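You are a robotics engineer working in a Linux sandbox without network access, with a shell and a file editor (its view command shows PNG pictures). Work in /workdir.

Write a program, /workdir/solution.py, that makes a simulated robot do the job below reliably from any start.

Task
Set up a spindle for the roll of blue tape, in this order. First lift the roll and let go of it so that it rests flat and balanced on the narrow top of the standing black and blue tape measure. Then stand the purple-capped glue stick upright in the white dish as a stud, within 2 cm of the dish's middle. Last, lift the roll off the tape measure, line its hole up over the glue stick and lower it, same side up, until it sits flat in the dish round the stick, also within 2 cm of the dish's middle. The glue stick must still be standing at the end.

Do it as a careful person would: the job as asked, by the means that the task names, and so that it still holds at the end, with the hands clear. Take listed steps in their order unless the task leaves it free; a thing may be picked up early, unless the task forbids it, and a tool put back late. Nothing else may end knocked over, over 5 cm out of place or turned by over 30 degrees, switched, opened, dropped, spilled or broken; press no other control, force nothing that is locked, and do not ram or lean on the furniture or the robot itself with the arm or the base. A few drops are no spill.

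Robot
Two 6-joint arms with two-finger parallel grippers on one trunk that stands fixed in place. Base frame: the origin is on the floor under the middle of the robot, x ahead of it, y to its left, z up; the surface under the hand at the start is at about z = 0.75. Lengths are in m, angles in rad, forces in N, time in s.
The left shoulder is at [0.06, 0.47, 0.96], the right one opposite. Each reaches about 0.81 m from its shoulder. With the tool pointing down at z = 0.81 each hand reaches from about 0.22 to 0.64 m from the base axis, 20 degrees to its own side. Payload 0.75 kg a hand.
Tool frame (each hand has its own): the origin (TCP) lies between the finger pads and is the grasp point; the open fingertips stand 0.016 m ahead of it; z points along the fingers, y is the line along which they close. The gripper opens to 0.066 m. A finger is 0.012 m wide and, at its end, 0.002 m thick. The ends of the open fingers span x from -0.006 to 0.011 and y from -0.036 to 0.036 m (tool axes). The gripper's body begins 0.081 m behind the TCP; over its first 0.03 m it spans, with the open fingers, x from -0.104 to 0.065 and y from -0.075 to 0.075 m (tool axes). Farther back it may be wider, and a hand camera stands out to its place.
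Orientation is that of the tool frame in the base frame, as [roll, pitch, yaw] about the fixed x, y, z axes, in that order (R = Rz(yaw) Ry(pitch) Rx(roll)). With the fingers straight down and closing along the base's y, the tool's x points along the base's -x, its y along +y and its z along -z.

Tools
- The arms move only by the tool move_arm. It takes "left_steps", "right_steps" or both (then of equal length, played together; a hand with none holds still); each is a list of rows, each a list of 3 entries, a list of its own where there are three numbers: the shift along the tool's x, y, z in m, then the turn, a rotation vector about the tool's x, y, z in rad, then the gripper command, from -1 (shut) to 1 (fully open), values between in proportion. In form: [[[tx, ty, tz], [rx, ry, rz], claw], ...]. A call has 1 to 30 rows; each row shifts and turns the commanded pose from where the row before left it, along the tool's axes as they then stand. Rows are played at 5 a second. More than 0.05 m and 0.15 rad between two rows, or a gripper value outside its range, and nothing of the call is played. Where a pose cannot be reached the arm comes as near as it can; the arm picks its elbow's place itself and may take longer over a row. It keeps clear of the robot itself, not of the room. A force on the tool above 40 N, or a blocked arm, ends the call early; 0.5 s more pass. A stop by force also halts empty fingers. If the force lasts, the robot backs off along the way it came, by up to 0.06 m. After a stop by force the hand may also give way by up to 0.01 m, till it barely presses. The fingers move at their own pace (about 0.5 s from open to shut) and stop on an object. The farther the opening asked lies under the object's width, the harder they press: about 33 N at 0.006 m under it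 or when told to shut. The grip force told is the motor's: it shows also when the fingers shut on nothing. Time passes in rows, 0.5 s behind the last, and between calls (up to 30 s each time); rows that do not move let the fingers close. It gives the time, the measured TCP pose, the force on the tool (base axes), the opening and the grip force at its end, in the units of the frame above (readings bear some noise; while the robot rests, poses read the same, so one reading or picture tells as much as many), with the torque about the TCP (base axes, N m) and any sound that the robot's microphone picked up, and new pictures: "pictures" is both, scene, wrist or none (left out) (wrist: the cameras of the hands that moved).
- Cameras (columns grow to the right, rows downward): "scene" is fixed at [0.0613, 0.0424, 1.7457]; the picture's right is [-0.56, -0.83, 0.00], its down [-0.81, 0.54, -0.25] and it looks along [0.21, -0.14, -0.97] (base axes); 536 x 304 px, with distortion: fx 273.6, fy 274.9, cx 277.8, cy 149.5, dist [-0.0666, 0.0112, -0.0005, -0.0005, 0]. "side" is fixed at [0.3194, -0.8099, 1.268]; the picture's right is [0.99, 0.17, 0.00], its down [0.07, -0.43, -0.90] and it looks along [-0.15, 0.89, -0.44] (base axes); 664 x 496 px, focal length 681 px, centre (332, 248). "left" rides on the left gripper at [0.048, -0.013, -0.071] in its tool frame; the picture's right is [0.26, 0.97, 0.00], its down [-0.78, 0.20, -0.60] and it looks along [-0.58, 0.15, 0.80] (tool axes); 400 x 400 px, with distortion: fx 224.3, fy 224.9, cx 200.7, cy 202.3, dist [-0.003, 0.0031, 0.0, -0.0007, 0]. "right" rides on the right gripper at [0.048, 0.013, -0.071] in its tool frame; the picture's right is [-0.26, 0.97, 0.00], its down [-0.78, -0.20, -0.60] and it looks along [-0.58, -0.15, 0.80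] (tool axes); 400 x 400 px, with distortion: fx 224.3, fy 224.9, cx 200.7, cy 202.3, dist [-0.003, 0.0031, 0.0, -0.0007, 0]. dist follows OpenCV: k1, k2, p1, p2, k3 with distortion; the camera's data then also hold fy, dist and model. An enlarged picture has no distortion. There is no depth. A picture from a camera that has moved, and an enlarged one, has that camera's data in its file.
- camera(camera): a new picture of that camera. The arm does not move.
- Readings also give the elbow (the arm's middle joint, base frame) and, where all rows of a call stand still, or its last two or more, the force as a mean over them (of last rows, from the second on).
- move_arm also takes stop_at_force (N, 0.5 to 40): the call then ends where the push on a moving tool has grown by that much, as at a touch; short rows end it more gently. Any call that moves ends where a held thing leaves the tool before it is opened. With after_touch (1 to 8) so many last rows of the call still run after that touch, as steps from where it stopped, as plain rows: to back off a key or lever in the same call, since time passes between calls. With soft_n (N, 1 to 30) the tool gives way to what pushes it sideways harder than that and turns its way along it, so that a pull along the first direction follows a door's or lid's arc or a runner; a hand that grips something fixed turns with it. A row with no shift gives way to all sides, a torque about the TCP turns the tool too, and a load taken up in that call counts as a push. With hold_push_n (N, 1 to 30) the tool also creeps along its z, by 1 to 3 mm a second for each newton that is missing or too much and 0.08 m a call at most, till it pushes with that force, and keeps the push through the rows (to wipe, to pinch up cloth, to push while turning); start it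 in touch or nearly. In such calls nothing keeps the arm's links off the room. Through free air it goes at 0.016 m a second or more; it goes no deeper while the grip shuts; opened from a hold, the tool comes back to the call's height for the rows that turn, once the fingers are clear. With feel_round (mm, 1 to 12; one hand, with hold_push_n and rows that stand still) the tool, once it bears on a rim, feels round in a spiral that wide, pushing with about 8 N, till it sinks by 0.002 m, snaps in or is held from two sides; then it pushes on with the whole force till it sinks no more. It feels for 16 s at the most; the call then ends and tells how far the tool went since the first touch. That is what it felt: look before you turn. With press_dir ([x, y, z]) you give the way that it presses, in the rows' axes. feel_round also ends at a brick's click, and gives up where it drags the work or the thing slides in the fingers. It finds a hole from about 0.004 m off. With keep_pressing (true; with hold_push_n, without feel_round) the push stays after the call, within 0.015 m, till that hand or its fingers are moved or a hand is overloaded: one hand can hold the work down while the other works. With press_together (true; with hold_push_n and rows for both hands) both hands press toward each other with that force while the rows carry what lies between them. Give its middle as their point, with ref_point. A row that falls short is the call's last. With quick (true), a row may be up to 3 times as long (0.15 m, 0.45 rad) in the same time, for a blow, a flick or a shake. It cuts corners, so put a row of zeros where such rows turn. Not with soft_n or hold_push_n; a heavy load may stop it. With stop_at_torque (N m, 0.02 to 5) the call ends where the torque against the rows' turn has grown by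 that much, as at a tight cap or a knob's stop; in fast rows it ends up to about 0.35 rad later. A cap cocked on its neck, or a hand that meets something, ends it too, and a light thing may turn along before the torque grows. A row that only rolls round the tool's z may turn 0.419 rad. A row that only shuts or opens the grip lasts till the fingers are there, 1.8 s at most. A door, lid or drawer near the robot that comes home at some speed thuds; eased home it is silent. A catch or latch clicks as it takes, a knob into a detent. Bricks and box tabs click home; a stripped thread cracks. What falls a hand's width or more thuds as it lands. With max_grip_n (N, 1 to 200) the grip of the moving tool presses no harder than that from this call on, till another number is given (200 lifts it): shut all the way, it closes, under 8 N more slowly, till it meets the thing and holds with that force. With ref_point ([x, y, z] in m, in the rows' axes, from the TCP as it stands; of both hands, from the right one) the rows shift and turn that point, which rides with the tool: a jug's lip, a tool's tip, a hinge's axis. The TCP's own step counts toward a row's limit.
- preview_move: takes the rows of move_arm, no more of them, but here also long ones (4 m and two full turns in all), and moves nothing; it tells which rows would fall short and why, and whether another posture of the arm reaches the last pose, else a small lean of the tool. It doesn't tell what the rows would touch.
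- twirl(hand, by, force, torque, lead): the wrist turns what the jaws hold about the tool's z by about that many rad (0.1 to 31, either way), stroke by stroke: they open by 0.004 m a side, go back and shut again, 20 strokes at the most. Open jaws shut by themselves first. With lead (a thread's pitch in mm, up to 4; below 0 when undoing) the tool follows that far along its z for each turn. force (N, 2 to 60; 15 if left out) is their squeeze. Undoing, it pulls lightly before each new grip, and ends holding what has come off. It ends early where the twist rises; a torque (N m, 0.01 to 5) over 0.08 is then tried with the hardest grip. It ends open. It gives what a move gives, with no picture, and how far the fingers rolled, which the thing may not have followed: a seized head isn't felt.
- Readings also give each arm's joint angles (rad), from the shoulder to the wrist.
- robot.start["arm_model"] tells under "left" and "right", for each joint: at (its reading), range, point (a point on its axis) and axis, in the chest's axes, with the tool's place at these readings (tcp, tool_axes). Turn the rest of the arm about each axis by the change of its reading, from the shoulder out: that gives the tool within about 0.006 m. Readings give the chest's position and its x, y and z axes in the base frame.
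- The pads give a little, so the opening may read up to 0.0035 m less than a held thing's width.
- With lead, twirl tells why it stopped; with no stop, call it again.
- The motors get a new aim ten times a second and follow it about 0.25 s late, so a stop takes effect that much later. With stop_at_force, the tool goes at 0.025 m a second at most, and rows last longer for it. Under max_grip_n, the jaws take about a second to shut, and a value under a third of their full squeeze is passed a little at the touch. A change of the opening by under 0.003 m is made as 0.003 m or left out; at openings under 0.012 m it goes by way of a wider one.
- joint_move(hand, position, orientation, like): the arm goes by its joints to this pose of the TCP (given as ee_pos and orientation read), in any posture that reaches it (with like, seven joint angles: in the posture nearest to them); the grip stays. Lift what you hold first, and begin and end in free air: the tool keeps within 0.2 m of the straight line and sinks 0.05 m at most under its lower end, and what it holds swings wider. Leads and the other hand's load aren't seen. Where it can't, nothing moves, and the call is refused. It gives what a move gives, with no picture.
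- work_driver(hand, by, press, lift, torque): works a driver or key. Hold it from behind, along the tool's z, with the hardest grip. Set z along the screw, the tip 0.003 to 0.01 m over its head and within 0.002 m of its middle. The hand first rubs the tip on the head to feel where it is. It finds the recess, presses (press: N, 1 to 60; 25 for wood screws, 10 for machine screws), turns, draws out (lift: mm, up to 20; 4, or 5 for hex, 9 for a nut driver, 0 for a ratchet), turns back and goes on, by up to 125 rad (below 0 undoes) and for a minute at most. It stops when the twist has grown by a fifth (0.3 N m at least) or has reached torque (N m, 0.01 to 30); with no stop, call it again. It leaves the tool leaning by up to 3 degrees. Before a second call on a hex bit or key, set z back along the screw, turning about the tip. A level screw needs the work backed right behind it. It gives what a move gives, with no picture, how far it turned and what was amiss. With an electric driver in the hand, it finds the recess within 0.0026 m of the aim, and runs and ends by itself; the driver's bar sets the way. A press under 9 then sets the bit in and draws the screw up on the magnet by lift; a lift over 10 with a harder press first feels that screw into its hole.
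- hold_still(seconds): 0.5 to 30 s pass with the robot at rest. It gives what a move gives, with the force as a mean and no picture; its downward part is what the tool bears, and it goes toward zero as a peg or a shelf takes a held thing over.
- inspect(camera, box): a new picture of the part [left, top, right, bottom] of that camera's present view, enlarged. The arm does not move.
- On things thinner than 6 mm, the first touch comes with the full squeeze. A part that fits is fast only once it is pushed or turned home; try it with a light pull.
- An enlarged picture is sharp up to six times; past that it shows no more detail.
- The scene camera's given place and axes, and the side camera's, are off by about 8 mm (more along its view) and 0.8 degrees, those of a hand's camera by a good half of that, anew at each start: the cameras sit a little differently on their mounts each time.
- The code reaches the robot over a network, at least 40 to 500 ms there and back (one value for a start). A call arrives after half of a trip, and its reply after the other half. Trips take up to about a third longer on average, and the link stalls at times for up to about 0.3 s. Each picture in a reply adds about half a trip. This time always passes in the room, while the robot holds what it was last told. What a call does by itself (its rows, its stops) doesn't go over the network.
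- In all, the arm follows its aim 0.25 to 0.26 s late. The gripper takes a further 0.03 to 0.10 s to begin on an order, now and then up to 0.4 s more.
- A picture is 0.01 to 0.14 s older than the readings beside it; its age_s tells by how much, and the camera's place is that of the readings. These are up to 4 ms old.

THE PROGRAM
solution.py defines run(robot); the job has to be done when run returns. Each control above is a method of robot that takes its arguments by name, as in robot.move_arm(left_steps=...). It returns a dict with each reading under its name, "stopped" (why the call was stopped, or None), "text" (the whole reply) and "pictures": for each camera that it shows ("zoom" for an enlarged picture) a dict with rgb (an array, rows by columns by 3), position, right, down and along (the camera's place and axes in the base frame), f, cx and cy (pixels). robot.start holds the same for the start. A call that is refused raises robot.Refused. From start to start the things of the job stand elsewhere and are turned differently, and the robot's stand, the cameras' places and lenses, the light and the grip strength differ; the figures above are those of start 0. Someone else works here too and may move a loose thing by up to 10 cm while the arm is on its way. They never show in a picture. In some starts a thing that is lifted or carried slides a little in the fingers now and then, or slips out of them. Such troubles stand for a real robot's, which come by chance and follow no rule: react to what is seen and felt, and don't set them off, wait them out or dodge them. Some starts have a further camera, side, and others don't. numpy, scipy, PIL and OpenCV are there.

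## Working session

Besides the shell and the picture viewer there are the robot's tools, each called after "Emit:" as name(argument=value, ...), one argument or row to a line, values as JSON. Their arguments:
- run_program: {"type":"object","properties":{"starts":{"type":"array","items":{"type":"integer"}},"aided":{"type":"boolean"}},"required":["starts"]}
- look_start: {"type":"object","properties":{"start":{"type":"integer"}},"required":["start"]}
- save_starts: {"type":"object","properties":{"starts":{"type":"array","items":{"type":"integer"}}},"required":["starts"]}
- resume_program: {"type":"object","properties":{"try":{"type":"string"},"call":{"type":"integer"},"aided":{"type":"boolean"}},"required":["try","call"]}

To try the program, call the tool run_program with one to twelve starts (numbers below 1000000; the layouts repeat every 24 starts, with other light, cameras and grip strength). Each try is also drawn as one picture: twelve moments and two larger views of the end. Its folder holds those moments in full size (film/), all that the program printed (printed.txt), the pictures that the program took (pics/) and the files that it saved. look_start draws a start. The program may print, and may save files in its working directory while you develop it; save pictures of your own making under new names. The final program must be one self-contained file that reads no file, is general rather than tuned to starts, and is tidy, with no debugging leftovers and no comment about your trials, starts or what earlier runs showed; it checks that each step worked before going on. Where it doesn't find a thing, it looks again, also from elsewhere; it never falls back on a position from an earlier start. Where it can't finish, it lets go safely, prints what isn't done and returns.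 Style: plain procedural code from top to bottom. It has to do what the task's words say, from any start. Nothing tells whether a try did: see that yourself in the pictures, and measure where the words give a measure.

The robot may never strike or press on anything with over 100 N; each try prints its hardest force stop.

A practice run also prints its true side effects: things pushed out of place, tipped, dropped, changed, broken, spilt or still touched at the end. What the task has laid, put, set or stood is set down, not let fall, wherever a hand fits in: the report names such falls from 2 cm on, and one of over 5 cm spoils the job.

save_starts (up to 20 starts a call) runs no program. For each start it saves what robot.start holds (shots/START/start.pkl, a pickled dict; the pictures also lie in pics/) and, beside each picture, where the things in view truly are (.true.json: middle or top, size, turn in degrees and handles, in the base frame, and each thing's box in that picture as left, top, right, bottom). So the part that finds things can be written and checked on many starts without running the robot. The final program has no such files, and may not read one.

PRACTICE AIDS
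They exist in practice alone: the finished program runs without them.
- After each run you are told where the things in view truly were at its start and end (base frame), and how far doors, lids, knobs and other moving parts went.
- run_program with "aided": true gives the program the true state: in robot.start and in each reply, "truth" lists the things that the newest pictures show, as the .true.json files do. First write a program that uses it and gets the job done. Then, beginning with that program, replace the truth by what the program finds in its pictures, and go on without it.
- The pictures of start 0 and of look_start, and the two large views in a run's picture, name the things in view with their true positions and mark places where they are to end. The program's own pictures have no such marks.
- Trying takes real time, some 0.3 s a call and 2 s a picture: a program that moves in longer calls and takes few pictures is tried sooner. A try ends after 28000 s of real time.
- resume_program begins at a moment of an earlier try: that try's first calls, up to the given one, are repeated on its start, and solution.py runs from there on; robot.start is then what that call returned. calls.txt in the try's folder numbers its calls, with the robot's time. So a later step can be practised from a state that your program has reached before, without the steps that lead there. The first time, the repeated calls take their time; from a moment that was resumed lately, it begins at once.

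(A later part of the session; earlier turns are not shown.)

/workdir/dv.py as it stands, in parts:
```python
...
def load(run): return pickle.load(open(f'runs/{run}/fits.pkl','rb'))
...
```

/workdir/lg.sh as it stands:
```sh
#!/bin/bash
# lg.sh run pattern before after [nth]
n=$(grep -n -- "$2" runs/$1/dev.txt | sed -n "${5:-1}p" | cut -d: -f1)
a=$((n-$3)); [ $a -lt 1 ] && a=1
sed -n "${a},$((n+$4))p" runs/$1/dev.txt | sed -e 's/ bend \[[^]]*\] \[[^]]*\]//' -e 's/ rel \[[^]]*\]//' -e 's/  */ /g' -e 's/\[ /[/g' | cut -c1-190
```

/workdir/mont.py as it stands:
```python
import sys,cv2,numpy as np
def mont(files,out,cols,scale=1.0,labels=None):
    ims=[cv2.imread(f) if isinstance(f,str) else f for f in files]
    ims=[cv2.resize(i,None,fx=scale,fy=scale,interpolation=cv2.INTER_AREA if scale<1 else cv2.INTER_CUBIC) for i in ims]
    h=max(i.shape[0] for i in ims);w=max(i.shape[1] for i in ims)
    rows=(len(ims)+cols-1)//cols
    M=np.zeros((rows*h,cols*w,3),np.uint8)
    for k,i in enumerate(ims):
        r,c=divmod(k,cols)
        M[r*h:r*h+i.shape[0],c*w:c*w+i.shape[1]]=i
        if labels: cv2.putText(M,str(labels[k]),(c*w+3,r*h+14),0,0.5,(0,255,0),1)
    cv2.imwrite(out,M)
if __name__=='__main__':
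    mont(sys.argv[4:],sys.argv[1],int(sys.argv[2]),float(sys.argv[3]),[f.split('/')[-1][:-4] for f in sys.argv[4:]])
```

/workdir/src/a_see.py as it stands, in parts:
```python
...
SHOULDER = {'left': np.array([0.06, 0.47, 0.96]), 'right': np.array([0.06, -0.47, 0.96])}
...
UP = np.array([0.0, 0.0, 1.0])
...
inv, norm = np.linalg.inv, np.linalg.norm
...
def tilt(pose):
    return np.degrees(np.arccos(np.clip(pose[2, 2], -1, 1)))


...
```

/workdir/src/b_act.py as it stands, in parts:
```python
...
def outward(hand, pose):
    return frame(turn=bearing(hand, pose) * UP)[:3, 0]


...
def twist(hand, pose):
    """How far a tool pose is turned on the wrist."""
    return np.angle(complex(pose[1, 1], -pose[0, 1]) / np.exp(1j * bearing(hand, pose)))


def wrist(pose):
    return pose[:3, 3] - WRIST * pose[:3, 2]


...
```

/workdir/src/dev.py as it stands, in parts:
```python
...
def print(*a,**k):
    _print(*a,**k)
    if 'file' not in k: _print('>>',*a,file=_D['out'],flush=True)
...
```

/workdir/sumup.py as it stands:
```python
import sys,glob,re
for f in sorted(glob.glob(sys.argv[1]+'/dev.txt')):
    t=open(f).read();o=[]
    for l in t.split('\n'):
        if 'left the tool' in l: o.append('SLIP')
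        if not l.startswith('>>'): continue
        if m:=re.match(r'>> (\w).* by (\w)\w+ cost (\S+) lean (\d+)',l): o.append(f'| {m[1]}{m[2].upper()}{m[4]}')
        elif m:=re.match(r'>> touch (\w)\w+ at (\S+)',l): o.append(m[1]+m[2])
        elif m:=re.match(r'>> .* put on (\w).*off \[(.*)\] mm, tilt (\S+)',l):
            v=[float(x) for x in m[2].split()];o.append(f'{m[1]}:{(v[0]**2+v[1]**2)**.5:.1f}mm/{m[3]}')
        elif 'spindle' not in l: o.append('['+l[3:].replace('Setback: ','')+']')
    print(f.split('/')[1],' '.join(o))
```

```bash
cd /workdir; python3 sumup.py 'runs/037*' | sed -e 's/\[votes \(-\?[0-9]\)\]/v\1/g' -e 's/the roll is not in the fingers./LOST/g' -e 's/\(\[the roll is not to be found.\] \)\+/NOTFOUND* /'
```

```text
037_start75 | rL20 v1 v1 v2 | rL25 F1.6 t:2.6mm/4.2 | gR0 F1.0 d:1.8mm/0.5 | rL5 [FORCED DROP at [266.9 -23.3 822.6] step 2] [LOST] | rR0 v1 v2 | rR0 F8.5 g:0.9mm/0.5
037_start76 | rR25 v1 v2 | rL20 [the roll is not where it was.] | rR25 v1 v2 | rR25 F-0.1 t:1.1mm/0.6 | gR0 F1.3 d:1.8mm/0.4 | rR25 [FORCED DROP at [281.5 109.7 869.3] step 2] [LOST] | rL15 v-1 v-2 | rL25 T-0.8 N:5.4mm/1.4 | rR25 v1 v2 | rR0 F4.8 g:2.8mm/0.3
037_start77 | rL0 v1 v2 | rL0 SLIP [LOST] | rL0 v-1 v-2 | rL25 SLIP [LOST] | rL25 v-1 v-1 v-1 v-2 | rL25 [the roll is not where it was.] | rL25 v0 v0 v-1 v-2 | rL25 T1.7 N:4.8mm/0.9 | rL25 v1 v2 | rL0 SLIP [LOST] | rL0 v1 v2 | rL0 F0.8 t:0.8mm/0.2 | gL25 F1.2 d:0.9mm/1.1 | rL10 [FORCED DROP at [436.3 338.  895.2] step 2] [LOST] | rL10 v1 v2 | rL10 F6.1 g:3.3mm/0.6
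037_start78 | rL0 v1 v2 | rL0 F0.8 t:0.9mm/1.5 | gR25 F1.0 d:3.2mm/0.3 | rL25 [FORCED DROP at [392.3 171.6 854.1] step 2] [LOST] | rL25 F5.9 g:1.7mm/0.9
037_start79 | rL10 v1 v2 | rL15 [FORCED DROP at [508.5 191.1 948.8] step 0] [LOST] | rR10 v-1 v-2 | rR25 T2.4 N:1.8mm/0.4 | rL25 v1 v1 v2 | rL10 F0.0 t:1.2mm/0.5 | gR0 F0.7 d:1.8mm/2.3 | rL10 T1.7 N:0.9mm/0.7 | rR0 v1 v2 | rR0 F6.2 g:1.7mm/0.5
037_start80 | rL5 v1 v2 | rL10 [FORCED DROP at [402.8  36.7 821.5] step 0] [LOST] | rL5 v1 v2 | rL10 [the roll is not where it was.] | rL0 v0 v1 v2 | rL0 T4.4 t:0.5mm/0.3 | gR5 F0.8 d:0.6mm/0.7 | rL5 SLIP [LOST] | rL0 v0 v-1 v-2 | rL25 [the hand does not line up.] | rL25 v-1 v-2 | rL25 T-0.3 N:2.2mm/1.2 | rR25 v0 v0 v1 v2 | rR0 F1.1 g:1.1mm/0.5
037_start81 | rL0 v1 v2 | rL0 [the roll is not where it was.] | rL0 v1 v2 | rL0 F1.1 t:0.5mm/2.1 | gR5 F0.3 d:2.4mm/1.1 | rL0 [FORCED DROP at [250.6 -63.7 932.7] step 2] [LOST] NOTFOUND* [the roll is not to be found.]
037_start82 | rL20 v1 v2 | rL20 [the roll is not where it was.] | rR25 v0 v1 v2 | rR25 [FORCED DROP at [224.1 118.6 963.5] step 0] [LOST] | rL15 v1 v1 v2 | rL15 [the fingers do not pass the roll.] | rL25 v1 v2 | rL20 [the fingers do not pass the roll.] | rL25 v1 v2 | rL20 [the fingers do not pass the roll.] | rL25 v1 v1 v2 | rL20 [the fingers do not pass the roll.] | rL25 v1 v2 | rL15 F0.5 t:0.9mm/1.1 | gR0 F1.3 d:1.7mm/0.9 | rR25 F5.9 g:2.1mm/1.1
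037_start83 | rL5 v1 v2 | rL5 [FORCED DROP at [338.2  39.7 909.7] step 0] [LOST] | rL0 v-1 v-2 | rL25 [the right hand does not see the roll.] T-8.0 N:16.4mm/3.6 | rL25 v-1 v-2 | rL25 T4.4 N:2.7mm/0.6 | rL25 v1 v2 | rL25 F0.9 t:9.0mm/6.1 | rL0 [LOST] | rL0 v1 v2 | rL0 F0.9 t:0.9mm/1.5 | gR0 F1.4 d:1.3mm/0.7 | rL5 T0.9 N:0.7mm/1.2 | rR0 v1 v2 | rR0 F7.9 g:2.1mm/1.4
037_start84 | rR5 v1 v2 | rR5 T0.4 N:1.9mm/0.2 | rL0 v1 v2 | rL5 F1.3 t:1.9mm/2.1 | gR0 F1.5 d:0.7mm/1.6 | rL5 [FORCED DROP at [309.1  -1.  843.1] step 2] [LOST] | rR5 v1 v2 | rR5 F7.4 g:2.4mm/0.4
037_start85 | rL25 v1 v2 | rL25 F0.3 t:1.5mm/1.8 | gR10 F1.2 d:0.3mm/1.5 | rL5 [FORCED DROP at [315.5  -3.4 874.6] step 2] [LOST] | rR10 v1 v1 v1 v2 | rR10 F4.6 g:1.7mm/0.2
037_start86 | rL5 v1 v2 | rL5 [the roll is not where it was.] | rL15 v1 v2 | rL20 [FORCED DROP at [332.2 -47.7 897.1] step 0] [LOST] | rL5 v1 v2 | rL5 F0.7 t:1.0mm/0.7 | gR0 F1.6 d:2.0mm/0.4 | rL5 T0.0 N:0.9mm/0.4 | rR0 v1 v2 | rR0 F6.7 g:1.9mm/0.4
```

```bash
cd /workdir && for i in 1 2 3; do ./lg.sh 037_start77 "left the tool" 3 2 $i | cut -c1-150; echo; done; echo ---82; ./lg.sh 037_start82 "fingers do not pass" 12 0 1| cut -c1-170; echo; ./lg.sh 037_start82 "fingers do not pass" 8 0 2| cut -c1-170
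```

```text
c66 t67 rise short -0.8 l at [269.6 171.9 886.8] err [-0.2 -0.7 116.2] rot [-0.1 -1. -0.5] gap 60.0 F [-2.2 -0. -11.5]
c67 t68 rise short -0.8 l at [269.9 172.3 894.4] err [-0.5 -0.3 123.8] rot [-0.1 -1. -0.5] gap 60.0 F [-0. -1.4 -10.4]
 fit28 c68 check_grasp roll q=0.98 pose [-0.9 0.1 10.1] tilt 179.2 d [-0. 0. 0.1] T[68] [270. 173. 883.] tilt 1 yaw 24.0
 STOPPED stopped in row 7 (left hand): the held thing left the tool; the commanded pose is now the measured one | clock: 70.8 left_ee_pos: [0.364, 0.3
>> Setback: the roll is not in the fingers.
c71 t76 travel l at [300.1 497.6 1022. ] err [-0.2 -2.4 -8. ] rot [-0.7 1.2 -0.3] gap 65.8 F [1.3 -1.2 -10.3]

c122 t122 rise short -1.2 l at [243.9 250.9 808.8] err [-2.8 -0.5 37.4] rot [-0.6 0.2 0.2] gap 59.7 F [-2.2 -0.5 -11.7]
c123 t123 rise short 0.1 l at [244.1 249.4 828.9] err [-1.7 -1.3 57.5] rot [-0.5 -0.5 0.3] gap 59.7 F [-3. -0.3 -11.9]
c124 t124 rise short -0.3 l at [245. 248.8 848.6] err [-0.1 -1. 77.2] rot [-0.5 -0.9 -0. ] gap 60.7 F [-0.8 -1.3 -11.4]
 STOPPED stopped in row 1 (left hand): the held thing left the tool; the commanded pose is now the measured one | clock: 125.4 left_ee_pos: [0.2452, 0
>> Setback: the roll is not in the fingers.
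c127 t128 rise short -2.4 l at [244.9 248.8 850.5] err [-1.5 -0.1 0.1] rot [-0.1 0. -0.1] gap 65.6 F [-2.7 -2.4 -0.8]

c396 t417 rise short 0.2 l at [273.6 12.4 787.8] err [1.2 0.3 17.6] rot [-0. -0.5 -0.1] gap 58.9 F [7.6 0.2 -9.2]
c397 t418 rise short 0.5 l at [272.7 13.5 808.3] err [-0.2 -0. 38.1] rot [-0. -0.5 -0.2] gap 58.9 F [8.8 0.6 -8.6]
c398 t420 rise short -2.1 l at [272.1 14.3 826.2] err [-1.2 -0.2 56. ] rot [-0. -0.1 -0.2] gap 58.9 F [-2.9 0.8 -9.4]
 STOPPED stopped in row 4 (left hand): the held thing left the tool; the commanded pose is now the measured one | clock: 421.9 left_ee_pos: [0.2725, 0
>> Setback: the roll is not in the fingers.
c401 t425 rise short -2.5 l at [272.5 13.4 846.5] err [-1.3 0. 0. ] rot [0. -0. -0.] gap 66.0 F [2.9 0.2 -0.8]

---82
c164 t198 sink l at [233.7 102.9 868.5] err [4.8 0.6 3.1] rot [0.3 -0.3 -0.1] gap 66.1 F [2.7 1. 5.9]
c165 t200 sink l at [230.5 105.9 849.3] err [0.7 -1. 0.8] rot [-0. -0. -0.1] gap 66.1 F [3.7 0.6 7.1]
c166 t201 sink l at [230.8 106.7 829.6] err [0.2 -0.4 0.3] rot [-0. -0.3 -0.2] gap 66.1 F [4.1 -0.2 5.8]
c167 t202 sink l at [230.8 107.3 826.1] err [-0.4 -0.1 -0.1] rot [-0. 0. -0.1] gap 66.1 F [1.6 -0.2 4.9]
 fit68 c168 follow roll q=1.00 pose [229.3 107.3 759.5] tilt 0.0 d [1.1 -0.5 0.2] T[168] [231. 108. 759.] tilt 0 yaw -78.0
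c169 t204 sink l at [231.9 107.2 806. ] err [0.7 -0.2 -0.1] rot [0. 0.2 0.2] gap 66.1 F [4.5 0.7 6. ]
 fit69 c170 follow roll q=0.99 pose [229.3 107.2 759.5] tilt 0.0 d [-0.2 0.3 -0.3] T[170] [231. 108. 759.] tilt 0 yaw -78.0
c171 t206 lower short 0.0 l at [231.7 108.1 794. ] err [-0.4 0.2 24. ] rot [-0.1 0.2 0. ] gap 66.1 F [4.9 0.5 5.7]
c172 t207 lower short -1.5 l at [231.9 108.4 780.5] err [-0.6 0.5 10.5] rot [-0.1 0.4 0.1] gap 66.1 F [0.6 0.4 6.3]
c173 t208 lower short 0.5 l at [232.1 108.2 777.5] err [-0.3 0.6 7.5] rot [-0.1 0.3 0. ] gap 66.1 F [2.2 -0.3 5.5]
c174 t209 lower short 2.8 l at [232.4 107.2 776.8] err [0.7 0.4 6.8] rot [-0.1 -0.1 -0.1] gap 65.8 F [-1.7 0.7 9.1]
c175 t210 lower short 2.7 l at [232.3 105.4 776. ] err [2.3 -0.4 6. ] rot [-0.1 -0.6 -0.3] gap 65.8 F [-3.6 -0.1 11.9]
>> Setback: the fingers do not pass the roll.

 fit88 c223 follow roll q=0.99 pose [232.1 103.9 759.5] tilt 0.0 d [0.9 -0.6 0.3] T[223] [232. 106. 759.] tilt 0 yaw -79.0
c224 t272 sink l at [232.9 104.5 807.9] err [0.6 -1.1 -0.2] rot [-0.1 0.1 -0.2] gap 66.1 F [4.4 2.2 5.5]
c225 t273 sink l at [232.4 104.4 802.9] err [0.5 -1.6 -0.9] rot [-0.2 -0.3 0.1] gap 66.1 F [4. 0.1 6.1]
 fit89 c226 follow roll q=0.97 pose [232.1 103.9 759.5] tilt 0.0 d [0.2 -0.1 -0.1] T[226] [232. 106. 759.] tilt 0 yaw -79.0
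c227 t274 line_up short 0.4 l at [232.3 105.4 801.8] err [-0.4 -1.4 31.9] rot [-0.3 -0.1 -0.1] gap 66.1 F [2.1 -0.3 4.9]
c228 t276 lower short 0.7 l at [233.3 105.8 790.5] err [-0.3 -0.3 20.6] rot [-0.2 -0.1 -0.2] gap 66.1 F [4.2 0.4 4.8]
c229 t277 lower short 2.6 l at [234.1 105.3 781.1] err [0.5 0.2 11.2] rot [-0.3 -0.5 -0.5] gap 65.8 F [-6.2 -0.9 11. ]
c230 t278 lower short 2.9 l at [234.4 103.6 780.5] err [2.2 -0.3 10.6] rot [-0.3 -1. -0.9] gap 65.8 F [-9.2 -2.1 14.5]
>> Setback: the fingers do not pass the roll.
```

```bash
cd /workdir && ls runs/037_start77 | grep -v '^d[0-9]' ; grep -n "STOPPED\|SOUND\|FORCED" runs/037_start77/dev.txt | cut -c1-260; sed -n '68,72p' runs/037_start77/calls.txt | cut -c1-300; grep -c . runs/037_start77/calls.txt; grep -h "SOUND" runs/037_*/dev.txt | cut -c1-200 | head -20
```

```text
calls.txt
dev.txt
film
film.png
fits.pkl
pics
printed.txt
solution.py
watch.pkl
73:   STOPPED stopped in row 7 (left hand): the held thing left the tool; the commanded pose is now the measured one | clock: 70.8 left_ee_pos: [0.364, 0.3015, 0.921] left_orientation: [-3.091, -0.004, 2.484] left_wrist_force: [4.9, -1.9, 0.8] left_torque: [-0
137:   STOPPED stopped in row 1 (left hand): the held thing left the tool; the commanded pose is now the measured one | clock: 125.4 left_ee_pos: [0.2452, 0.2486, 0.8504] left_orientation: [3.138, 0.464, 0.836] left_wrist_force: [2.7, -0.4, 0.8] left_torque: [
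429:   STOPPED stopped in row 4 (left hand): the held thing left the tool; the commanded pose is now the measured one | clock: 421.9 left_ee_pos: [0.2725, 0.0132, 0.8466] left_orientation: [-3.124, -0.007, 2.004] left_wrist_force: [2.5, -6.6, 2.1] left_torque:
734:>> FORCED DROP at [436.3 338.  895.2] step 2
68 68.1 s inspect
69 70.8 s move_arm
70 73.3 s move_arm
71 76.0 s move_arm
72 76.1 s inspect
827
```

View /workdir/runs/037_start77/film.png

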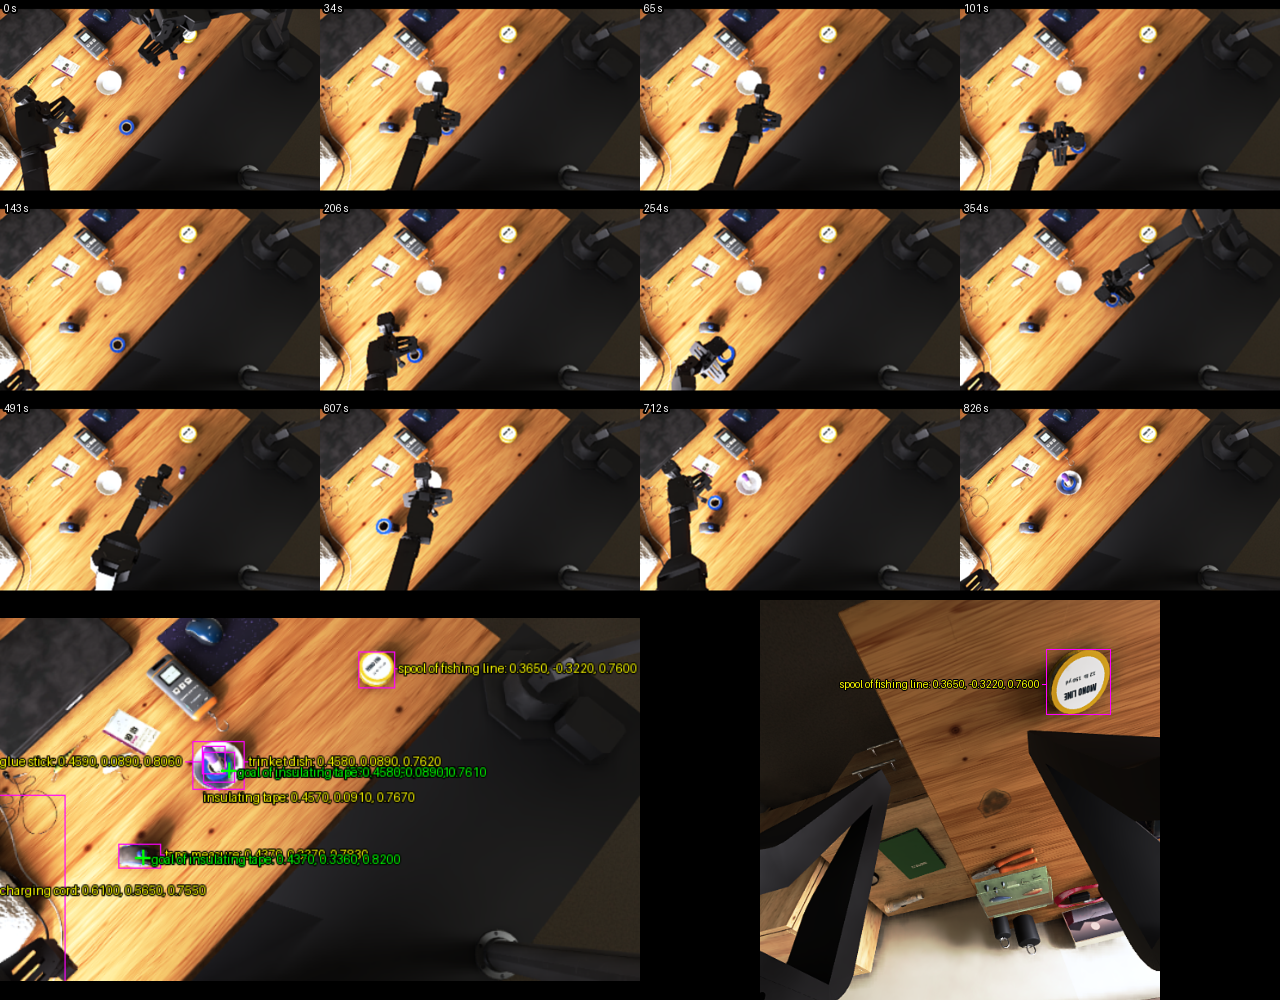

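```bash
cd /workdir && sed -n '700,734p' runs/037_start77/dev.txt | grep -o '^c[0-9]* t[0-9]* [a-z_]*' | tr '\n' ';' | cut -c1-600; printf 'def run(robot):\n    robot.hold_still(seconds=1)\n' > solution.py
```

```text
c650 t660 sink;c651 t662 sink;c652 t663 sink;c653 t664 sink;c654 t665 sink;c656 t667 sink;c658 t668 line_up;c659 t669 lower;c660 t670 lower;c661 t671 lower;c662 t672 lower;c663 t673 lower;c664 t674 lower;c667 t676 rise;c668 t677 rise;c669 t678 rise;c670 t679 rise;c671 t680 rise;c672 t681 rise;c673 t682 rise;c674 t682 rise;c675 t683 rise;c676 t684 rise;c677 t685 rise;c678 t686 rise;c679 t687 rise;c680 t687 rise;c681 t688 rise;c682 t690 rise;c683 t691 rise;
```

Emit:
resume_program(
  try="037_start77",
  call=640,
  aided=true,
)

```text
start 77: the program ran to its end; ended at 655 s after 1 calls; force stops 0; side effects: none; picture: runs/038_start77/film.png
truly, at the start (base frame, m): insulating tape middle [0.269, 0.173, 0.759], turned 25.0 degrees; tape measure middle [0.438, 0.336, 0.783], turned -135.0 degrees; glue stick middle [0.253, -0.149, 0.798], turned -53.0 degrees; trinket dish middle [0.458, 0.089, 0.762], turned 63.0 degrees; shad lure middle [0.634, 0.231, 0.757], turned -99.0 degrees; scale hook middle [0.531, 0.017, 0.757], turned to -0.1 degrees (shut -100.0, open 100.0); spool of fishing line middle [0.365, -0.322, 0.76], turned -90.0 degrees; scale ring middle [0.557, 0.016, 0.764], turned to 15.1 degrees (shut -100.0, open 100.0); small link pack middle [0.667, 0.166, 0.754], turned -77.0 degrees; earphone lead middle [0.692, 0.426, 0.751]; charging cord middle [0.61, 0.565, 0.755]; perch lure middle [0.721, 0.316, 0.757], turned -81.0 degrees; link pack lid middle [0.703, 0.171, 0.76], turned to -0.0 degrees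 (shut 0.0, open 170.0); battery lid middle [0.6, 0.016, 0.778], turned to -0.0 degrees (shut 0.0, open 120.0); lamp shade middle [0.764, 0.499, 0.999], turned to -0.0 degrees (shut -35.0, open 50.0)
truly, at the end (base frame, m): insulating tape middle [0.436, 0.335, 0.826], turned 178.0 degrees; tape measure middle [0.438, 0.336, 0.783], turned -135.0 degrees; glue stick middle [0.459, 0.089, 0.806], turned -16.0 degrees; trinket dish middle [0.458, 0.089, 0.762], turned 63.0 degrees; spool of fishing line middle [0.365, -0.322, 0.76], turned -90.0 degrees; laptop charger middle [0.275, 0.84, 0.8], turned -90.0 degrees; charging cord middle [0.61, 0.565, 0.755]
truly, parts that move: scale hook turns from -100 (shut) to 100 (open) degrees: -0.1 at the start, -0.1 to -0.1 on the way, -0.1 at the end; scale ring turns from -100 (shut) to 100 (open) degrees: 15.1 at the start, 15.1 to 15.1 on the way, 15.1 at the end; link pack lid turns from 0 (shut) to 170 (open) degrees: -0 at the start, -0 to -0 on the way, -0 at the end; battery lid turns from 0 (shut) to 120 (open) degrees: -0 at the start, -0 to -0 on the way, -0 at the end; lamp shade turns from -35 (shut) to 50 (open) degrees: -0 at the start, -0 to -0 on the way, -0 at the end; scale power button slides from 0 (shut) to 2 (open) mm: -0 at the start, -0 to -0 on the way, -0 at the end; scale zero button slides from 0 (shut) to 2 (open) mm: -0 at the start, -0 to -0 on the way, -0 at the end; scale unit button slides from 0 (shut) to 2 (open) mm: -0 at the start, -0 to -0 on the way, -0 at the end
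```

```bash
cd /workdir && ./lg.sh 037_start83 "put on tape measure" 48 0 1 | grep -v "rise\|q=0.[0-3]" | cut -c1-170; echo ....; ./lg.sh 037_start83 "not in the fingers" 14 1 2 | cut -c1-170
```

```text
 fit105 c425 check_grasp roll q=0.89 pose [-0.6 -0. 10.3] tilt 155.0 d [0. -0. -0.1] T[425] [392. -40. 887.] tilt 1 yaw -21.0
c426 t623 travel l at [406.8 240.3 956.8] err [2.3 -1. 8.7] rot [-1.8 -1.4 -0.5] gap 60.8 F [15.6 -0.2 -2.1]
 fit106 c427 check_grasp roll q=0.90 pose [-0.6 -0.1 10.3] tilt 155.0 d [0. -0. -0.] T[427] [411. 244. 948.] tilt 4 yaw -14.0
 fit107 c429 search tape measure q=0.85 pose [355.6 121.9 784.7] tilt 0.0 d [0.9 -2.5 3.8] T[429] [371. 112. 783.] tilt 1 yaw -166.0
 fit108 c429 search tape measure q=0.82 pose [362.7 119.7 784.7] tilt 0.0 d [-12.8 -7.5 10.7] T[429] [371. 112. 783.] tilt 1 yaw -166.0
c430 t628 travel l at [306.4 67.2 905. ] err [-4.4 4.8 6.9] rot [0.7 -1.1 0.1] gap 60.8 F [-14.5 2. -0.8]
 fit110 c431 follow tape measure q=0.55 pose [369. 115.2 784.7] tilt 0.1 d [-23.7 -0.9 11. ] T[431] [371. 112. 783.] tilt 1 yaw -166.0
c432 t631 travel l at [361.1 100.5 896.6] err [0.9 -3.4 0.1] rot [0.3 0.5 -0. ] gap 60.8 F [-15.7 0.8 1.5]
c433 t632 sink l at [366.2 98.1 892.1] err [6. -1. 5.6] rot [-0.3 -0.8 0. ] gap 60.8 F [3.1 -1.7 6.8]
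c434 t633 sink l at [364.2 104.1 884.9] err [0.1 1.3 -1.6] rot [0.2 -0.1 -0.1] gap 60.8 F [4.6 -0.1 5.1]
 fit111 c435 check_grasp roll q=0.92 pose [-0.5 -0.1 10.2] tilt 154.9 d [0.1 0. -0. ] T[435] [372. 112. 875.] tilt 0 yaw -19.0
 fit112 c436 follow tape measure q=0.88 pose [370.8 118.9 784.7] tilt 0.1 d [2.5 -0.8 -2. ] T[436] [371. 112. 783.] tilt 1 yaw -166.0
c437 t636 sink l at [360.3 106.1 874.3] err [-0.3 0.1 1.9] rot [-0.1 -0. 0.4] gap 60.8 F [3.2 -0.8 5.8]
 fit113 c438 check_grasp roll q=0.90 pose [-0.4 -0.1 10.2] tilt 154.9 d [0. -0. -0.] T[438] [369. 114. 864.] tilt 1 yaw -19.0
 fit114 c439 follow tape measure q=0.89 pose [370.7 119.2 784.7] tilt 0.1 d [0.5 -0.7 -0.2] T[439] [371. 112. 783.] tilt 1 yaw -166.0
c440 t639 sink l at [359.9 105.6 860.5] err [0.4 0.1 1.1] rot [0.2 -0. 0.3] gap 60.8 F [3.3 -0.5 6.1]
 fit115 c441 check_grasp roll q=0.93 pose [-0.4 -0.1 10.2] tilt 154.9 d [0. -0. -0.] T[441] [369. 114. 850.] tilt 1 yaw -20.0
 fit116 c442 follow tape measure q=0.88 pose [370.2 119.5 784.7] tilt 0.2 d [-0.2 -1.1 0.1] T[442] [371. 112. 783.] tilt 1 yaw -166.0
c443 t642 sink l at [357.9 105.6 848.1] err [-0.9 -0.5 -1.3] rot [-0.3 0. -0.3] gap 60.8 F [2.5 -1.2 5.6]
 fit117 c444 check_grasp roll q=0.93 pose [-0.4 -0.1 10.2] tilt 154.9 d [-0. -0. 0.] T[444] [368. 114. 838.] tilt 1 yaw -20.0
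 fit118 c445 follow tape measure q=0.85 pose [369.9 119.8 784.7] tilt 0.2 d [0.5 -0.5 0.3] T[445] [371. 112. 783.] tilt 1 yaw -166.0
c446 t644 lower short -0.5 l at [358.2 105.9 844.1] err [-0.7 0.4 9.1] rot [-0.2 0.1 -0.4] gap 60.8 F [1.9 -0. 5.7]
c447 t645 lower short -1.1 l at [358. 106.3 839.9] err [-1.1 0.5 4.9] rot [-0.1 0.4 -0.2] gap 60.8 F [-4.5 1.1 5.6]
 fit119 c448 follow tape measure q=0.84 pose [369.9 119.7 784.7] tilt 0.2 d [-0.3 -0.2 0.2] T[448] [371. 112. 783.] tilt 1 yaw -166.0
c449 t647 lower short 1.1 l at [359.3 104.4 839. ] err [0.8 0.4 4. ] rot [-0.3 -0.2 -0.1] gap 60.8 F [1.7 -0.5 5.9]
c450 t648 lower short 0.0 l at [359.4 103.9 837. ] err [1.3 0.2 2. ] rot [-0.3 -0.4 -0.2] gap 60.8 F [3.5 0.2 5.1]
c451 t650 lower short -0.1 l at [358.7 104.7 835.9] err [0.2 0.1 0.9] rot [-0.3 -0.4 -0.2] gap 60.8 F [4.2 0.2 5.4]
>> touch False at 0.9
 fit120 c472 confirm roll q=0.98 pose [366.5 128.1 825.1] tilt 6.1 d [8.5 4.3 -1.8] T[472] [365. 119. 824.] tilt 7 yaw -23.0
>> roll put on tape measure: off [-1.8 8.8 -0.9] mm, tilt 6.1
....
c486 t698 sink l at [355.3 140.7 909.1] err [-0. -1.2 1.1] rot [-0.1 -0.2 -0.3] gap 66.1 F [18.7 -1.4 -0.8]
c487 t699 sink l at [357.3 140.2 901.7] err [1.7 -0. 12.6] rot [-0. -1.8 -0.1] gap 66.1 F [5.9 -1.3 4.6]
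c488 t700 sink l at [357.5 142.8 890.1] err [-0.1 1.9 1.5] rot [-0.1 -0.4 0.3] gap 66.1 F [-6.3 -0.1 1.4]
 fit139 c489 follow roll q=0.97 pose [370.4 125.7 826. ] tilt 4.8 d [-15.3 18.9 2.3] T[489] [365. 119. 824.] tilt 7 yaw -23.0
c490 t703 sink l at [365.4 123.8 867.7] err [-4.6 1.3 -2.4] rot [-0.1 0.9 0.1] gap 66.1 F [-16.9 1. 0.3]
 fit140 c491 follow roll q=0.98 pose [371. 127.4 826. ] tilt 6.2 d [-6. -0.1 -2. ] T[491] [365. 119. 824.] tilt 7 yaw -23.0
c492 t705 line_up short 1.1 l at [366.6 114.2 867.3] err [-0.7 1.5 33.6] rot [1. 0.1 -6.8] gap 66.1 F [-11.4 0.6 3.9]
c493 t706 line_up short -0.8 l at [366.5 113.9 865. ] err [-0.5 1.2 31.3] rot [1.1 0.2 -6.8] gap 66.1 F [-13.4 1.2 2.1]
c494 t708 lower short 3.3 l at [368.6 109.6 856.3] err [4.1 -0. 22.6] rot [1.1 -0.4 -6.8] gap 66.1 F [0.7 0.8 5.4]
c495 t709 lower short 0.4 l at [366.4 109.8 844.7] err [2.5 -1.5 11. ] rot [1. -0.5 -6.8] gap 66.1 F [2.9 -0.1 7.2]
c496 t710 lower short -1.3 l at [365.6 110.5 839.9] err [1.5 -1.7 6.2] rot [1. -0. -6.9] gap 66.1 F [-2. -1.2 4.3]
c497 t712 lower short 0.6 l at [365.9 110.2 837. ] err [1.9 -1.7 3.3] rot [1. -0.2 -6.9] gap 66.1 F [2.5 -1.6 7.5]
c498 t713 lower short -0.4 l at [365.6 111.1 834.6] err [1. -1.3 0.9] rot [1. -0.2 -6.9] gap 66.1 F [3.3 -2. 6.5]
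c499 t714 lower short -0.7 l at [366.2 112.3 833. ] err [0.5 -0.1 -0.7] rot [0.9 0.1 -6.9] gap 66.1 F [-3.6 -0.8 3.4]
>> Setback: the roll is not in the fingers.
c502 t719 rise short -2.6 l at [365.9 114.1 831.9] err [-1.9 0.2 -0.1] rot [-0. 0.2 0.1] gap 65.7 F [-11.1 0.3 0.7]
```

```bash
cd /workdir && ./lg.sh 037_start83 "touch False at 0.9" 1 10 1 | cut -c1-150; echo; grep -n "by left" runs/037_start83/dev.txt | sed -n '6,9p'; ./lg.sh 036_start83 "touch False" 9 10 1 | cut -c1-170;  ./lg.sh 036_start83 "put on tape" 1 0 1 | cut -c1-170; python3 - <<'E'
import pickle,numpy as np
np.set_printoptions(precision=1,suppress=True,linewidth=200)
from scipy.spatial.transform import Rotation as R
L=pickle.load(open('/workdir/runs/037_start83/fits.pkl','rb'))
for l in L:
    if l['k'] in (107,110,112,114,116,118,119,120,139,140):
        b=l['post'][0];B=l['view']['base']
        print(l['k'],l['name'],'bend',b[:3,3]*1e3,np.degrees(R.from_matrix(b[:3,:3]).as_rotvec()),'tool y',B[:3,1], 'z',B[:3,2])
E
```

```text
c451 t650 lower short -0.1 l at [358.7 104.7 835.9] err [0.2 0.1 0.9] rot [-0.3 -0.4 -0.2] gap 60.8 F [4.2 0.2 5.4]
>> touch False at 0.9
c455 t655 rise short -2.2 l at [359.1 106.1 835. ] err [-1. 1.2 0.3] rot [0.3 -0. 0. ] gap 66.1 F [0.7 1.1 3.2]
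c456 t656 rise short -3.0 l at [357.6 105.6 834.5] err [-1.4 -0.2 -0.2] rot [0.3 0.1 0. ] gap 66.1 F [-5.1 0.6 -0.7]
c457 t657 rise short -2.4 l at [357.5 105.4 834.6] err [-1.5 -0.5 -0.1] rot [0.3 0.1 0.1] gap 66.1 F [-1.4 0.9 0.8]
c458 t659 rise short -2.5 l at [357.3 105.4 834.6] err [-1.6 -0.6 -0.1] rot [0.2 0.2 0.1] gap 66.1 F [-6.8 0. -4.1]
c459 t660 rise short -2.3 l at [356.9 105.1 834.8] err [-1.6 -1.1 0.1] rot [-0.2 0.2 -0.4] gap 66.1 F [-4.1 -0.9 -2.8]
c460 t661 rise short -2.3 l at [357.8 104.9 835. ] err [-0.8 -0.5 0.3] rot [0.1 0.1 -0.5] gap 66.1 F [3.3 0.2 -4.8]
c461 t662 rise short -2.1 l at [358.2 105. 835.4] err [-0.6 -0.2 0.7] rot [0.1 0.1 -0.4] gap 66.1 F [-5.1 -0.6 -7.7]
c462 t663 rise short -1.7 l at [358.4 105.9 836.2] err [-1.1 0.6 1.5] rot [0.1 0.4 -0.3] gap 66.1 F [6.1 0. -8. ]
c463 t664 rise short -0.7 l at [359.3 105.1 838. ] err [0.3 0.8 3.3] rot [-0.1 0. -0.1] gap 66.1 F [1. -0.4 -9.7]
c464 t666 rise short 0.7 l at [359.9 105.3 841.2] err [1. 1.3 6.5] rot [-0. -0.1 0.1] gap 66.1 F [4. 1.8 -10.4]

241:>> roll by left cost 1.05 lean 25
374:>> roll by left cost 1.05 lean 25
383:>> roll by left cost 0.89 lean 25
482:>> roll by left cost 0.00 lean 0
 fit33 c97 check_grasp roll q=0.96 pose [0.2 -0.1 9.3] tilt 175.0 d [0. 0. -0.] T[97] [370. 113. 842.] tilt 1 yaw -36.0
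 fit34 c98 follow tape measure q=0.84 pose [373.8 108.5 784.7] tilt 0.1 d [-0.1 -0.2 0. ] T[98] [371. 112. 783.] tilt 1 yaw -166.0
c99 t132 line_up short 0.1 l at [368.8 105.1 850.2] err [0.3 -0.1 15.1] rot [0. 0.1 0.2] gap 58.9 F [4.5 1.2 5.5]
c100 t133 lower short 0.8 l at [368.2 105.3 847.5] err [-0.2 -0.5 12.4] rot [0. 0.1 0.2] gap 58.9 F [4. -0.4 6.2]
c101 t134 lower short -1.2 l at [368.2 105.1 842.8] err [-0. -0.6 7.7] rot [-0. 0.1 0.1] gap 58.9 F [3.9 1.4 5.3]
c102 t135 lower short 0.2 l at [368.1 104.9 841.3] err [0. -0.8 6.2] rot [-0. 0.1 0.1] gap 58.9 F [4.1 -0.2 6.2]
 fit35 c103 follow tape measure q=0.75 pose [373.7 108.5 784.7] tilt 0.1 d [0.1 -0.2 -0. ] T[103] [371. 112. 783.] tilt 1 yaw -166.0
c104 t137 lower short -0.1 l at [368.2 105. 837.7] err [0.1 -0.5 2.6] rot [0.1 0.2 0.1] gap 58.9 F [1.5 -0.4 5.7]
c105 t138 lower short 0.6 l at [368.5 105.2 836.7] err [0.2 -0.1 1.6] rot [0.1 0.1 0.1] gap 58.9 F [4.1 -0.4 6.1]
>> touch False at 1.6
c109 t144 rise short -2.7 l at [367.6 106.7 835.1] err [-2.3 0.1 -0.2] rot [0. 0.3 -0. ] gap 66.1 F [-12.3 1.7 0.7]
c110 t146 rise short -2.3 l at [368.1 105.7 835.3] err [-1.2 -0.1 0. ] rot [-0.1 0. -0. ] gap 66.1 F [0.2 -0.4 1.5]
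c111 t147 rise short -2.5 l at [368.1 105.8 835.3] err [-1.2 -0.1 0. ] rot [0.1 0.1 0. ] gap 66.1 F [-8.6 0.2 -2.2]
c112 t148 rise short -2.4 l at [367.9 106.1 835.4] err [-1.7 -0. 0.1] rot [0.1 0.2 0. ] gap 66.1 F [-8.8 -0.5 -4.2]
c113 t149 rise short -2.1 l at [368.4 106.1 835.8] err [-1.3 0.3 0.5] rot [0.1 0.2 0. ] gap 66.1 F [-5.9 -0.2 -3.4]
c114 t150 rise short -2.1 l at [369. 105. 836.2] err [0.1 0.1 0.9] rot [0. -0.1 0. ] gap 66.1 F [2.4 -1.1 -3.7]
c115 t152 rise short -2.2 l at [369. 104.8 836.5] err [0.2 -0. 1.2] rot [-0. -0.2 -0. ] gap 66.1 F [-0.1 -0.8 -6.8]
c116 t153 rise short -2.4 l at [368.6 105.3 836.6] err [-0.5 -0. 1.3] rot [0. 0.1 0.1] gap 66.1 F [-1.7 -0.4 -8.6]
c117 t154 rise short -2.0 l at [367.9 106.2 837.1] err [-1.7 0. 1.8] rot [-0. 0.4 -0. ] gap 66.1 F [-2.5 -0.4 -7.4]
c118 t155 rise short -1.0 l at [368.3 105.8 838.6] err [-0.9 0.1 3.3] rot [-0. 0.4 -0. ] gap 66.1 F [-0. 0.3 -8.7]
 fit36 c127 confirm roll q=0.98 pose [371.8 114.8 825.4] tilt 5.2 d [5.8 4.3 2. ] T[127] [367. 118. 825.] tilt 6 yaw -38.0
>> roll put on tape measure: off [-0.4 6.7 -0.6] mm, tilt 5.2
107 tape measure bend [ 8.4  5.5 -5.2] [ 4.9 -0.9 -3.1] tool y [0.8 0.6 0.1] z [ 0.4 -0.3 -0.9]
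110 tape measure bend [11.1  9.  -4.8] [ 1.5  0.6 -8.8] tool y [0.8 0.6 0.1] z [ 0.4 -0.3 -0.9]
112 tape measure bend [10.4 13.3 -3.1] [ 0.9  1.  -9.7] tool y [0.8 0.5 0.1] z [ 0.3 -0.3 -0.9]
114 tape measure bend [10.2 14.  -3. ] [ 0.7  1.  -9.8] tool y [0.8 0.5 0.1] z [ 0.3 -0.3 -0.9]
116 tape measure bend [11.  14.6 -3.3] [ 0.6  1.1 -9.9] tool y [0.8 0.5 0.1] z [ 0.3 -0.3 -0.9]
118 tape measure bend [11.  15.1 -3.7] [  0.5   1.1 -10. ] tool y [0.9 0.5 0.1] z [ 0.3 -0.3 -0.9]
119 tape measure bend [11.3 15.1 -3.9] [  0.4   1.1 -10.1] tool y [0.9 0.5 0.1] z [ 0.3 -0.3 -0.9]
120 roll bend [11. 15. -4.] [  0.4   1.1 -10.1] tool y [0.9 0.5 0.1] z [ 0.3 -0.3 -0.9]
139 roll bend [ 5.8 -0.1 -4.8] [ 2.5 -0.2 -9.7] tool y [ 0.9 -0.4  0.1] z [ 0.  -0.1 -1. ]
140 roll bend [14.9 -0.5 -2.4] [ 2.1 -1.9 -2.8] tool y [ 0.9 -0.4  0.1] z [ 0.1 -0.  -1. ]
```

```bash
cd /workdir && n=$(grep -n "fit139 " runs/037_start83/dev.txt | cut -d: -f1); sed -n "$((n-12)),$((n+3))p" runs/037_start83/dev.txt | sed -e 's/  */ /g' -e 's/\[ /[/g' | cut -c1-230; cd runs/037_start83; python3 ../../mont.py ../../v/a.png 3 0.8 d137.jpg d139.jpg d140.jpg d120.jpg d119.jpg d110.jpg
```

```text
 fit131 c481 search roll q=0.21 pose [403. 130.5 759.5] tilt 0.0 rel [-28.2 14.5 203.2] d [-20.5 -8. -2.1] bend [11.5 15.1 -1.3] [0.5 1.3 -9.9] T[481] [365. 119. 824.] tilt 7 yaw -23.0
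 fit132 c482 search roll q=0.23 pose [407.2 138.3 759.5] tilt 0.0 rel [-26.5 23.3 203.9] d [0.2 0.6 -2. ] bend [11.4 15.1 -2.1] [0.5 1.3 -10.2] T[482] [365. 119. 824.] tilt 7 yaw -23.0
 fit133 c482 search roll q=0.24 pose [406.6 138.1 759.5] tilt 0.0 rel [-26.6 23.2 203.8] d [-12.5 18.3 -2. ] bend [11.4 15. -2.1] [0.6 1.4 -9.9] T[482] [365. 119. 824.] tilt 7 yaw -23.0
 fit134 c482 search roll q=0.24 pose [407. 138. 759.5] tilt 0.0 rel [-26.4 23.3 203.9] d [-18.9 0.7 -1.5] bend [11.4 15.1 -2.1] [0.6 1.3 -10. ] T[482] [365. 119. 824.] tilt 7 yaw -23.0
 fit135 c483 search roll q=0.19 pose [403. 130.8 759.5] tilt 0.0 rel [-27.7 14.9 203.5] d [-20.3 -9.3 -1.9] bend [11.5 15.1 -1.4] [0.4 1.3 -9.9] T[483] [365. 119. 824.] tilt 7 yaw -23.0
 fit136 c483 search roll q=0.24 pose [407.5 138.1 759.5] tilt 0.0 rel [-26.1 23.6 204.2] d [0.5 -0.6 -1.8] bend [11.4 15.1 -2.2] [0.5 1.2 -10.2] T[483] [365. 119. 824.] tilt 7 yaw -23.0
 fit137 c483 search roll q=0.18 pose [388.3 131.9 759.5] tilt 0.0 rel [-14.1 6.8 209.9] d [-2.5 2.2 4. ] bend [11.1 15.1 -7.8] [0.4 1. -10. ] T[483] [365. 119. 824.] tilt 7 yaw -23.0
 fit138 c484 search roll q=0.86 pose [375.3 145.9 826. ] tilt 2.4 rel [-0.6 9.8 137.8] d [-2.1 1.6 -1.2] bend [11.3 15.1 -2.8] [1. 2.2 -10.5] T[484] [365. 119. 824.] tilt 7 yaw -23.0
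c485 t696 sink l at [355.7 137.5 928. ] err [2.6 -3. -13.5] rot [0.1 1.7 -0.4] gap 66.1 F [17.3 -1.6 -1.7]
c486 t698 sink l at [355.3 140.7 909.1] err [-0. -1.2 1.1] rot [-0.1 -0.2 -0.3] gap 66.1 F [18.7 -1.4 -0.8]
c487 t699 sink l at [357.3 140.2 901.7] err [1.7 -0. 12.6] rot [-0. -1.8 -0.1] gap 66.1 F [5.9 -1.3 4.6]
c488 t700 sink l at [357.5 142.8 890.1] err [-0.1 1.9 1.5] rot [-0.1 -0.4 0.3] gap 66.1 F [-6.3 -0.1 1.4]
 fit139 c489 follow roll q=0.97 pose [370.4 125.7 826. ] tilt 4.8 rel [-16.5 15.7 69.2] d [-15.3 18.9 2.3] bend [5.8 -0.1 -4.8] [2.5 -0.2 -9.7] T[489] [365. 119. 824.] tilt 7 yaw -23.0
c490 t703 sink l at [365.4 123.8 867.7] err [-4.6 1.3 -2.4] rot [-0.1 0.9 0.1] gap 66.1 F [-16.9 1. 0.3]
 fit140 c491 follow roll q=0.98 pose [371. 127.4 826. ] tilt 6.2 rel [-8.6 0. 44.6] d [-6. -0.1 -2. ] bend [14.9 -0.5 -2.4] [2.1 -1.9 -2.8] T[491] [365. 119. 824.] tilt 7 yaw -23.0
c492 t705 line_up short 1.1 l at [366.6 114.2 867.3] err [-0.7 1.5 33.6] rot [1. 0.1 -6.8] gap 66.1 F [-11.4 0.6 3.9]
```

```bash
cd /workdir && cat > an_d.py <<'E'
import pickle,glob,numpy as np,sys
exec(open('src/a_see.py').read());exec(open('src/b_act.py').read())
np.set_printoptions(precision=1,suppress=True,linewidth=200)
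rows=[]
for f in sorted(sum([glob.glob(p+'/fits.pkl') for p in sys.argv[1:]],[])):
    L=pickle.load(open(f,'rb'));prev=None
    for l in L:
        if l['who']=='check_grasp': continue
        if l['share']<.6: continue
        B=l['view']['base']
        if l['who']=='follow' and prev is not None and prev['name']==l['name'] and B[2,3]<1.0:
            way=norm(B[:3,3]-prev['view']['base'][:3,3])
            hand='left' if l['view']['mount'][1,3]<0 else 'right'
            p0=(B@l['prior'][0]);p1=B@l['post'][0]
            d=(inv(p1)@l['post'][1])[:3,3]-(inv(p0)@l['prior'][1])[:3,3]
            dw=-p1[:3,:3]@d;o=outward(hand,B);t=np.cross(UP,o)
            rows.append((f.split('/')[1],l['k'],l['name'][:4],prev['who'],way,dw@o,dw@t,dw[2],norm(wrist(B)-SHOULDER[hand]),np.degrees(twist(hand,B)),180-tilt(B),np.degrees(np.arcsin(B[:3,2]@o))))
        prev=l
pickle.dump(rows,open('v/d.pkl','wb'))
s=[r for r in rows if r[3]=='follow' and r[4]<.035]
m=np.array([np.hypot(r[5],r[6]) for r in s])*1e3
print(len(s),np.percentile(m,[50,75,90,95,99]))
for r,x in sorted(zip(s,m),key=lambda a:-a[1])[:28]: print(*r[:3],'way %.0f d %.1f %.1f %.1f stretch %.3f twist %.0f lean %.0f out %.0f'%(r[4]*1e3,r[5]*1e3,r[6]*1e3,r[7]*1e3,*r[8:]))
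A=np.array([r[4:] for r in s])
for nm,col,edges in (('stretch',4,(0,.25,.3,.4,.5,.55,.58,.7)),('twist',5,(-180,-45,-15,15,45,180)),('out',7,(-30,-2,3,8,13,18,40))):
    for a,b in zip(edges,edges[1:]):
        k=(A[:,col]>=a)&(A[:,col]<b)
        if k.sum(): print(nm,a,b,k.sum(),np.percentile(m[k],[50,90,99]))
E
python3 an_d.py 'runs/027*' 'runs/036*' 'runs/037*'
```

```text
476 [0.3 0.4 0.6 0.8 1.2]
037_start83 140 roll way 31 d -2.4 5.5 -2.1 stretch 0.457 twist -67 lean 7 out 5
027_start49 130 roll way 20 d -0.3 -1.6 -0.4 stretch 0.488 twist 7 lean 9 out 7
036_start78 61 dish way 12 d 1.0 -0.9 -0.4 stretch 0.545 twist -0 lean 24 out 24
037_start76 121 roll way 25 d -0.4 1.2 -0.0 stretch 0.254 twist -19 lean 24 out 23
027_start68 17 roll way 20 d -0.3 1.2 -0.2 stretch 0.350 twist -0 lean 3 out 2
027_start49 53 roll way 22 d 0.1 -1.2 0.1 stretch 0.470 twist -21 lean 24 out 20
037_start83 160 roll way 20 d -0.5 1.0 -0.3 stretch 0.425 twist -1 lean 5 out 0
037_start83 42 roll way 20 d 0.1 1.1 0.4 stretch 0.456 twist 28 lean 28 out 22
037_start83 116 tape way 15 d -0.2 1.1 0.0 stretch 0.391 twist -8 lean 26 out 26
027_start49 78 tape way 11 d -0.5 -0.8 -0.1 stretch 0.419 twist 8 lean 25 out 25
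036_start83 58 roll way 22 d -0.2 0.9 0.1 stretch 0.469 twist -2 lean 5 out 4
027_start59 32 tape way 13 d 0.2 0.9 0.0 stretch 0.473 twist -6 lean 7 out 5
036_start82 232 roll way 21 d -0.3 -0.8 -0.3 stretch 0.306 twist 4 lean 4 out -1
037_start78 62 dish way 12 d 0.9 -0.1 -0.4 stretch 0.548 twist 0 lean 23 out 22
037_start83 114 tape way 12 d 0.5 0.8 0.1 stretch 0.394 twist -7 lean 26 out 26
036_start75 30 tape way 18 d 0.1 -0.9 -0.1 stretch 0.387 twist -2 lean 29 out 29
036_start78 48 glue way 20 d -0.4 -0.8 -0.1 stretch 0.358 twist -1 lean 24 out 24
037_start83 103 roll way 20 d 0.0 0.8 -0.3 stretch 0.523 twist -0 lean 26 out 25
036_start82 61 dish way 16 d -0.0 -0.8 -0.6 stretch 0.315 twist 8 lean 4 out 0
027_start61 25 tape way 16 d 0.0 -0.8 -0.1 stretch 0.286 twist -0 lean 33 out 33
036_start85 29 tape way 19 d -0.0 -0.8 -0.1 stretch 0.309 twist 3 lean 26 out 26
027_start59 88 roll way 23 d -0.8 0.3 0.3 stretch 0.458 twist -1 lean 11 out 9
037_start82 228 glue way 18 d 0.3 -0.7 -0.1 stretch 0.255 twist -12 lean 26 out 24
037_start78 49 glue way 20 d -0.5 -0.6 -0.1 stretch 0.356 twist -1 lean 25 out 24
027_start73 60 tape way 9 d -0.5 -0.6 -0.2 stretch 0.486 twist 7 lean 9 out 8
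037_start82 35 roll way 19 d 0.1 -0.8 -0.7 stretch 0.336 twist 41 lean 22 out 17
027_start68 89 dish way 18 d 0.7 -0.3 -0.5 stretch 0.548 twist -3 lean 23 out 23
027_start59 16 roll way 22 d 0.3 0.7 -0.1 stretch 0.528 twist 13 lean 8 out 5
stretch 0 0.25 17 [0.3 0.6 0.7]
stretch 0.25 0.3 27 [0.3 0.6 1.2]
stretch 0.3 0.4 96 [0.3 0.7 1.1]
stretch 0.4 0.5 178 [0.3 0.6 1.3]
stretch 0.5 0.55 145 [0.2 0.5 0.9]
stretch 0.55 0.58 13 [0.3 0.5 0.7]
twist -180 -45 8 [0.2 2.  5.6]
twist -45 -15 8 [0.6 1.2 1.3]
twist -15 15 447 [0.3 0.6 1.1]
twist 15 45 4 [0.6 1.  1.1]
twist 45 180 9 [0.3 0.6 0.7]
out -30 -2 16 [0.4 0.6 0.7]
out -2 3 195 [0.2 0.5 0.9]
out 3 8 75 [0.3 0.7 2.8]
out 8 13 56 [0.3 0.5 0.8]
out 13 18 19 [0.3 0.5 0.7]
out 18 40 115 [0.3 0.8 1.3]
```

```bash
cd /workdir && sed -n '108,111p' runs/036_start83/calls.txt; cat > solution.py <<'E'
import numpy as np
def run(robot):
    z=[0,0,0]
    def show(tag,r):
        c=robot.camera(camera='left');t=c.get('truth');t=t.get('things') if isinstance(t,dict) else t
        print(tag,np.round(np.array(r['left_ee_pos'])*1e3,1),round(r['left_finger_gap']*1e3,1),[(x['name'][:6],x['centre'],x.get('tilt')) for x in t if x['name'] in('insulating tape','tape measure')])
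    show('start',robot.start)
    for claw,sq in ((-1,12),(-1,4),(1,4)):
        show(f'{claw} {sq}',robot.move_arm(left_steps=[[z,z,claw]]*3,max_grip_n=sq))
    show('wait',robot.hold_still(seconds=3))
E
```

```text
108 143.4 s move_arm
109 144.5 s move_arm
110 145.7 s move_arm
111 146.8 s move_arm
```

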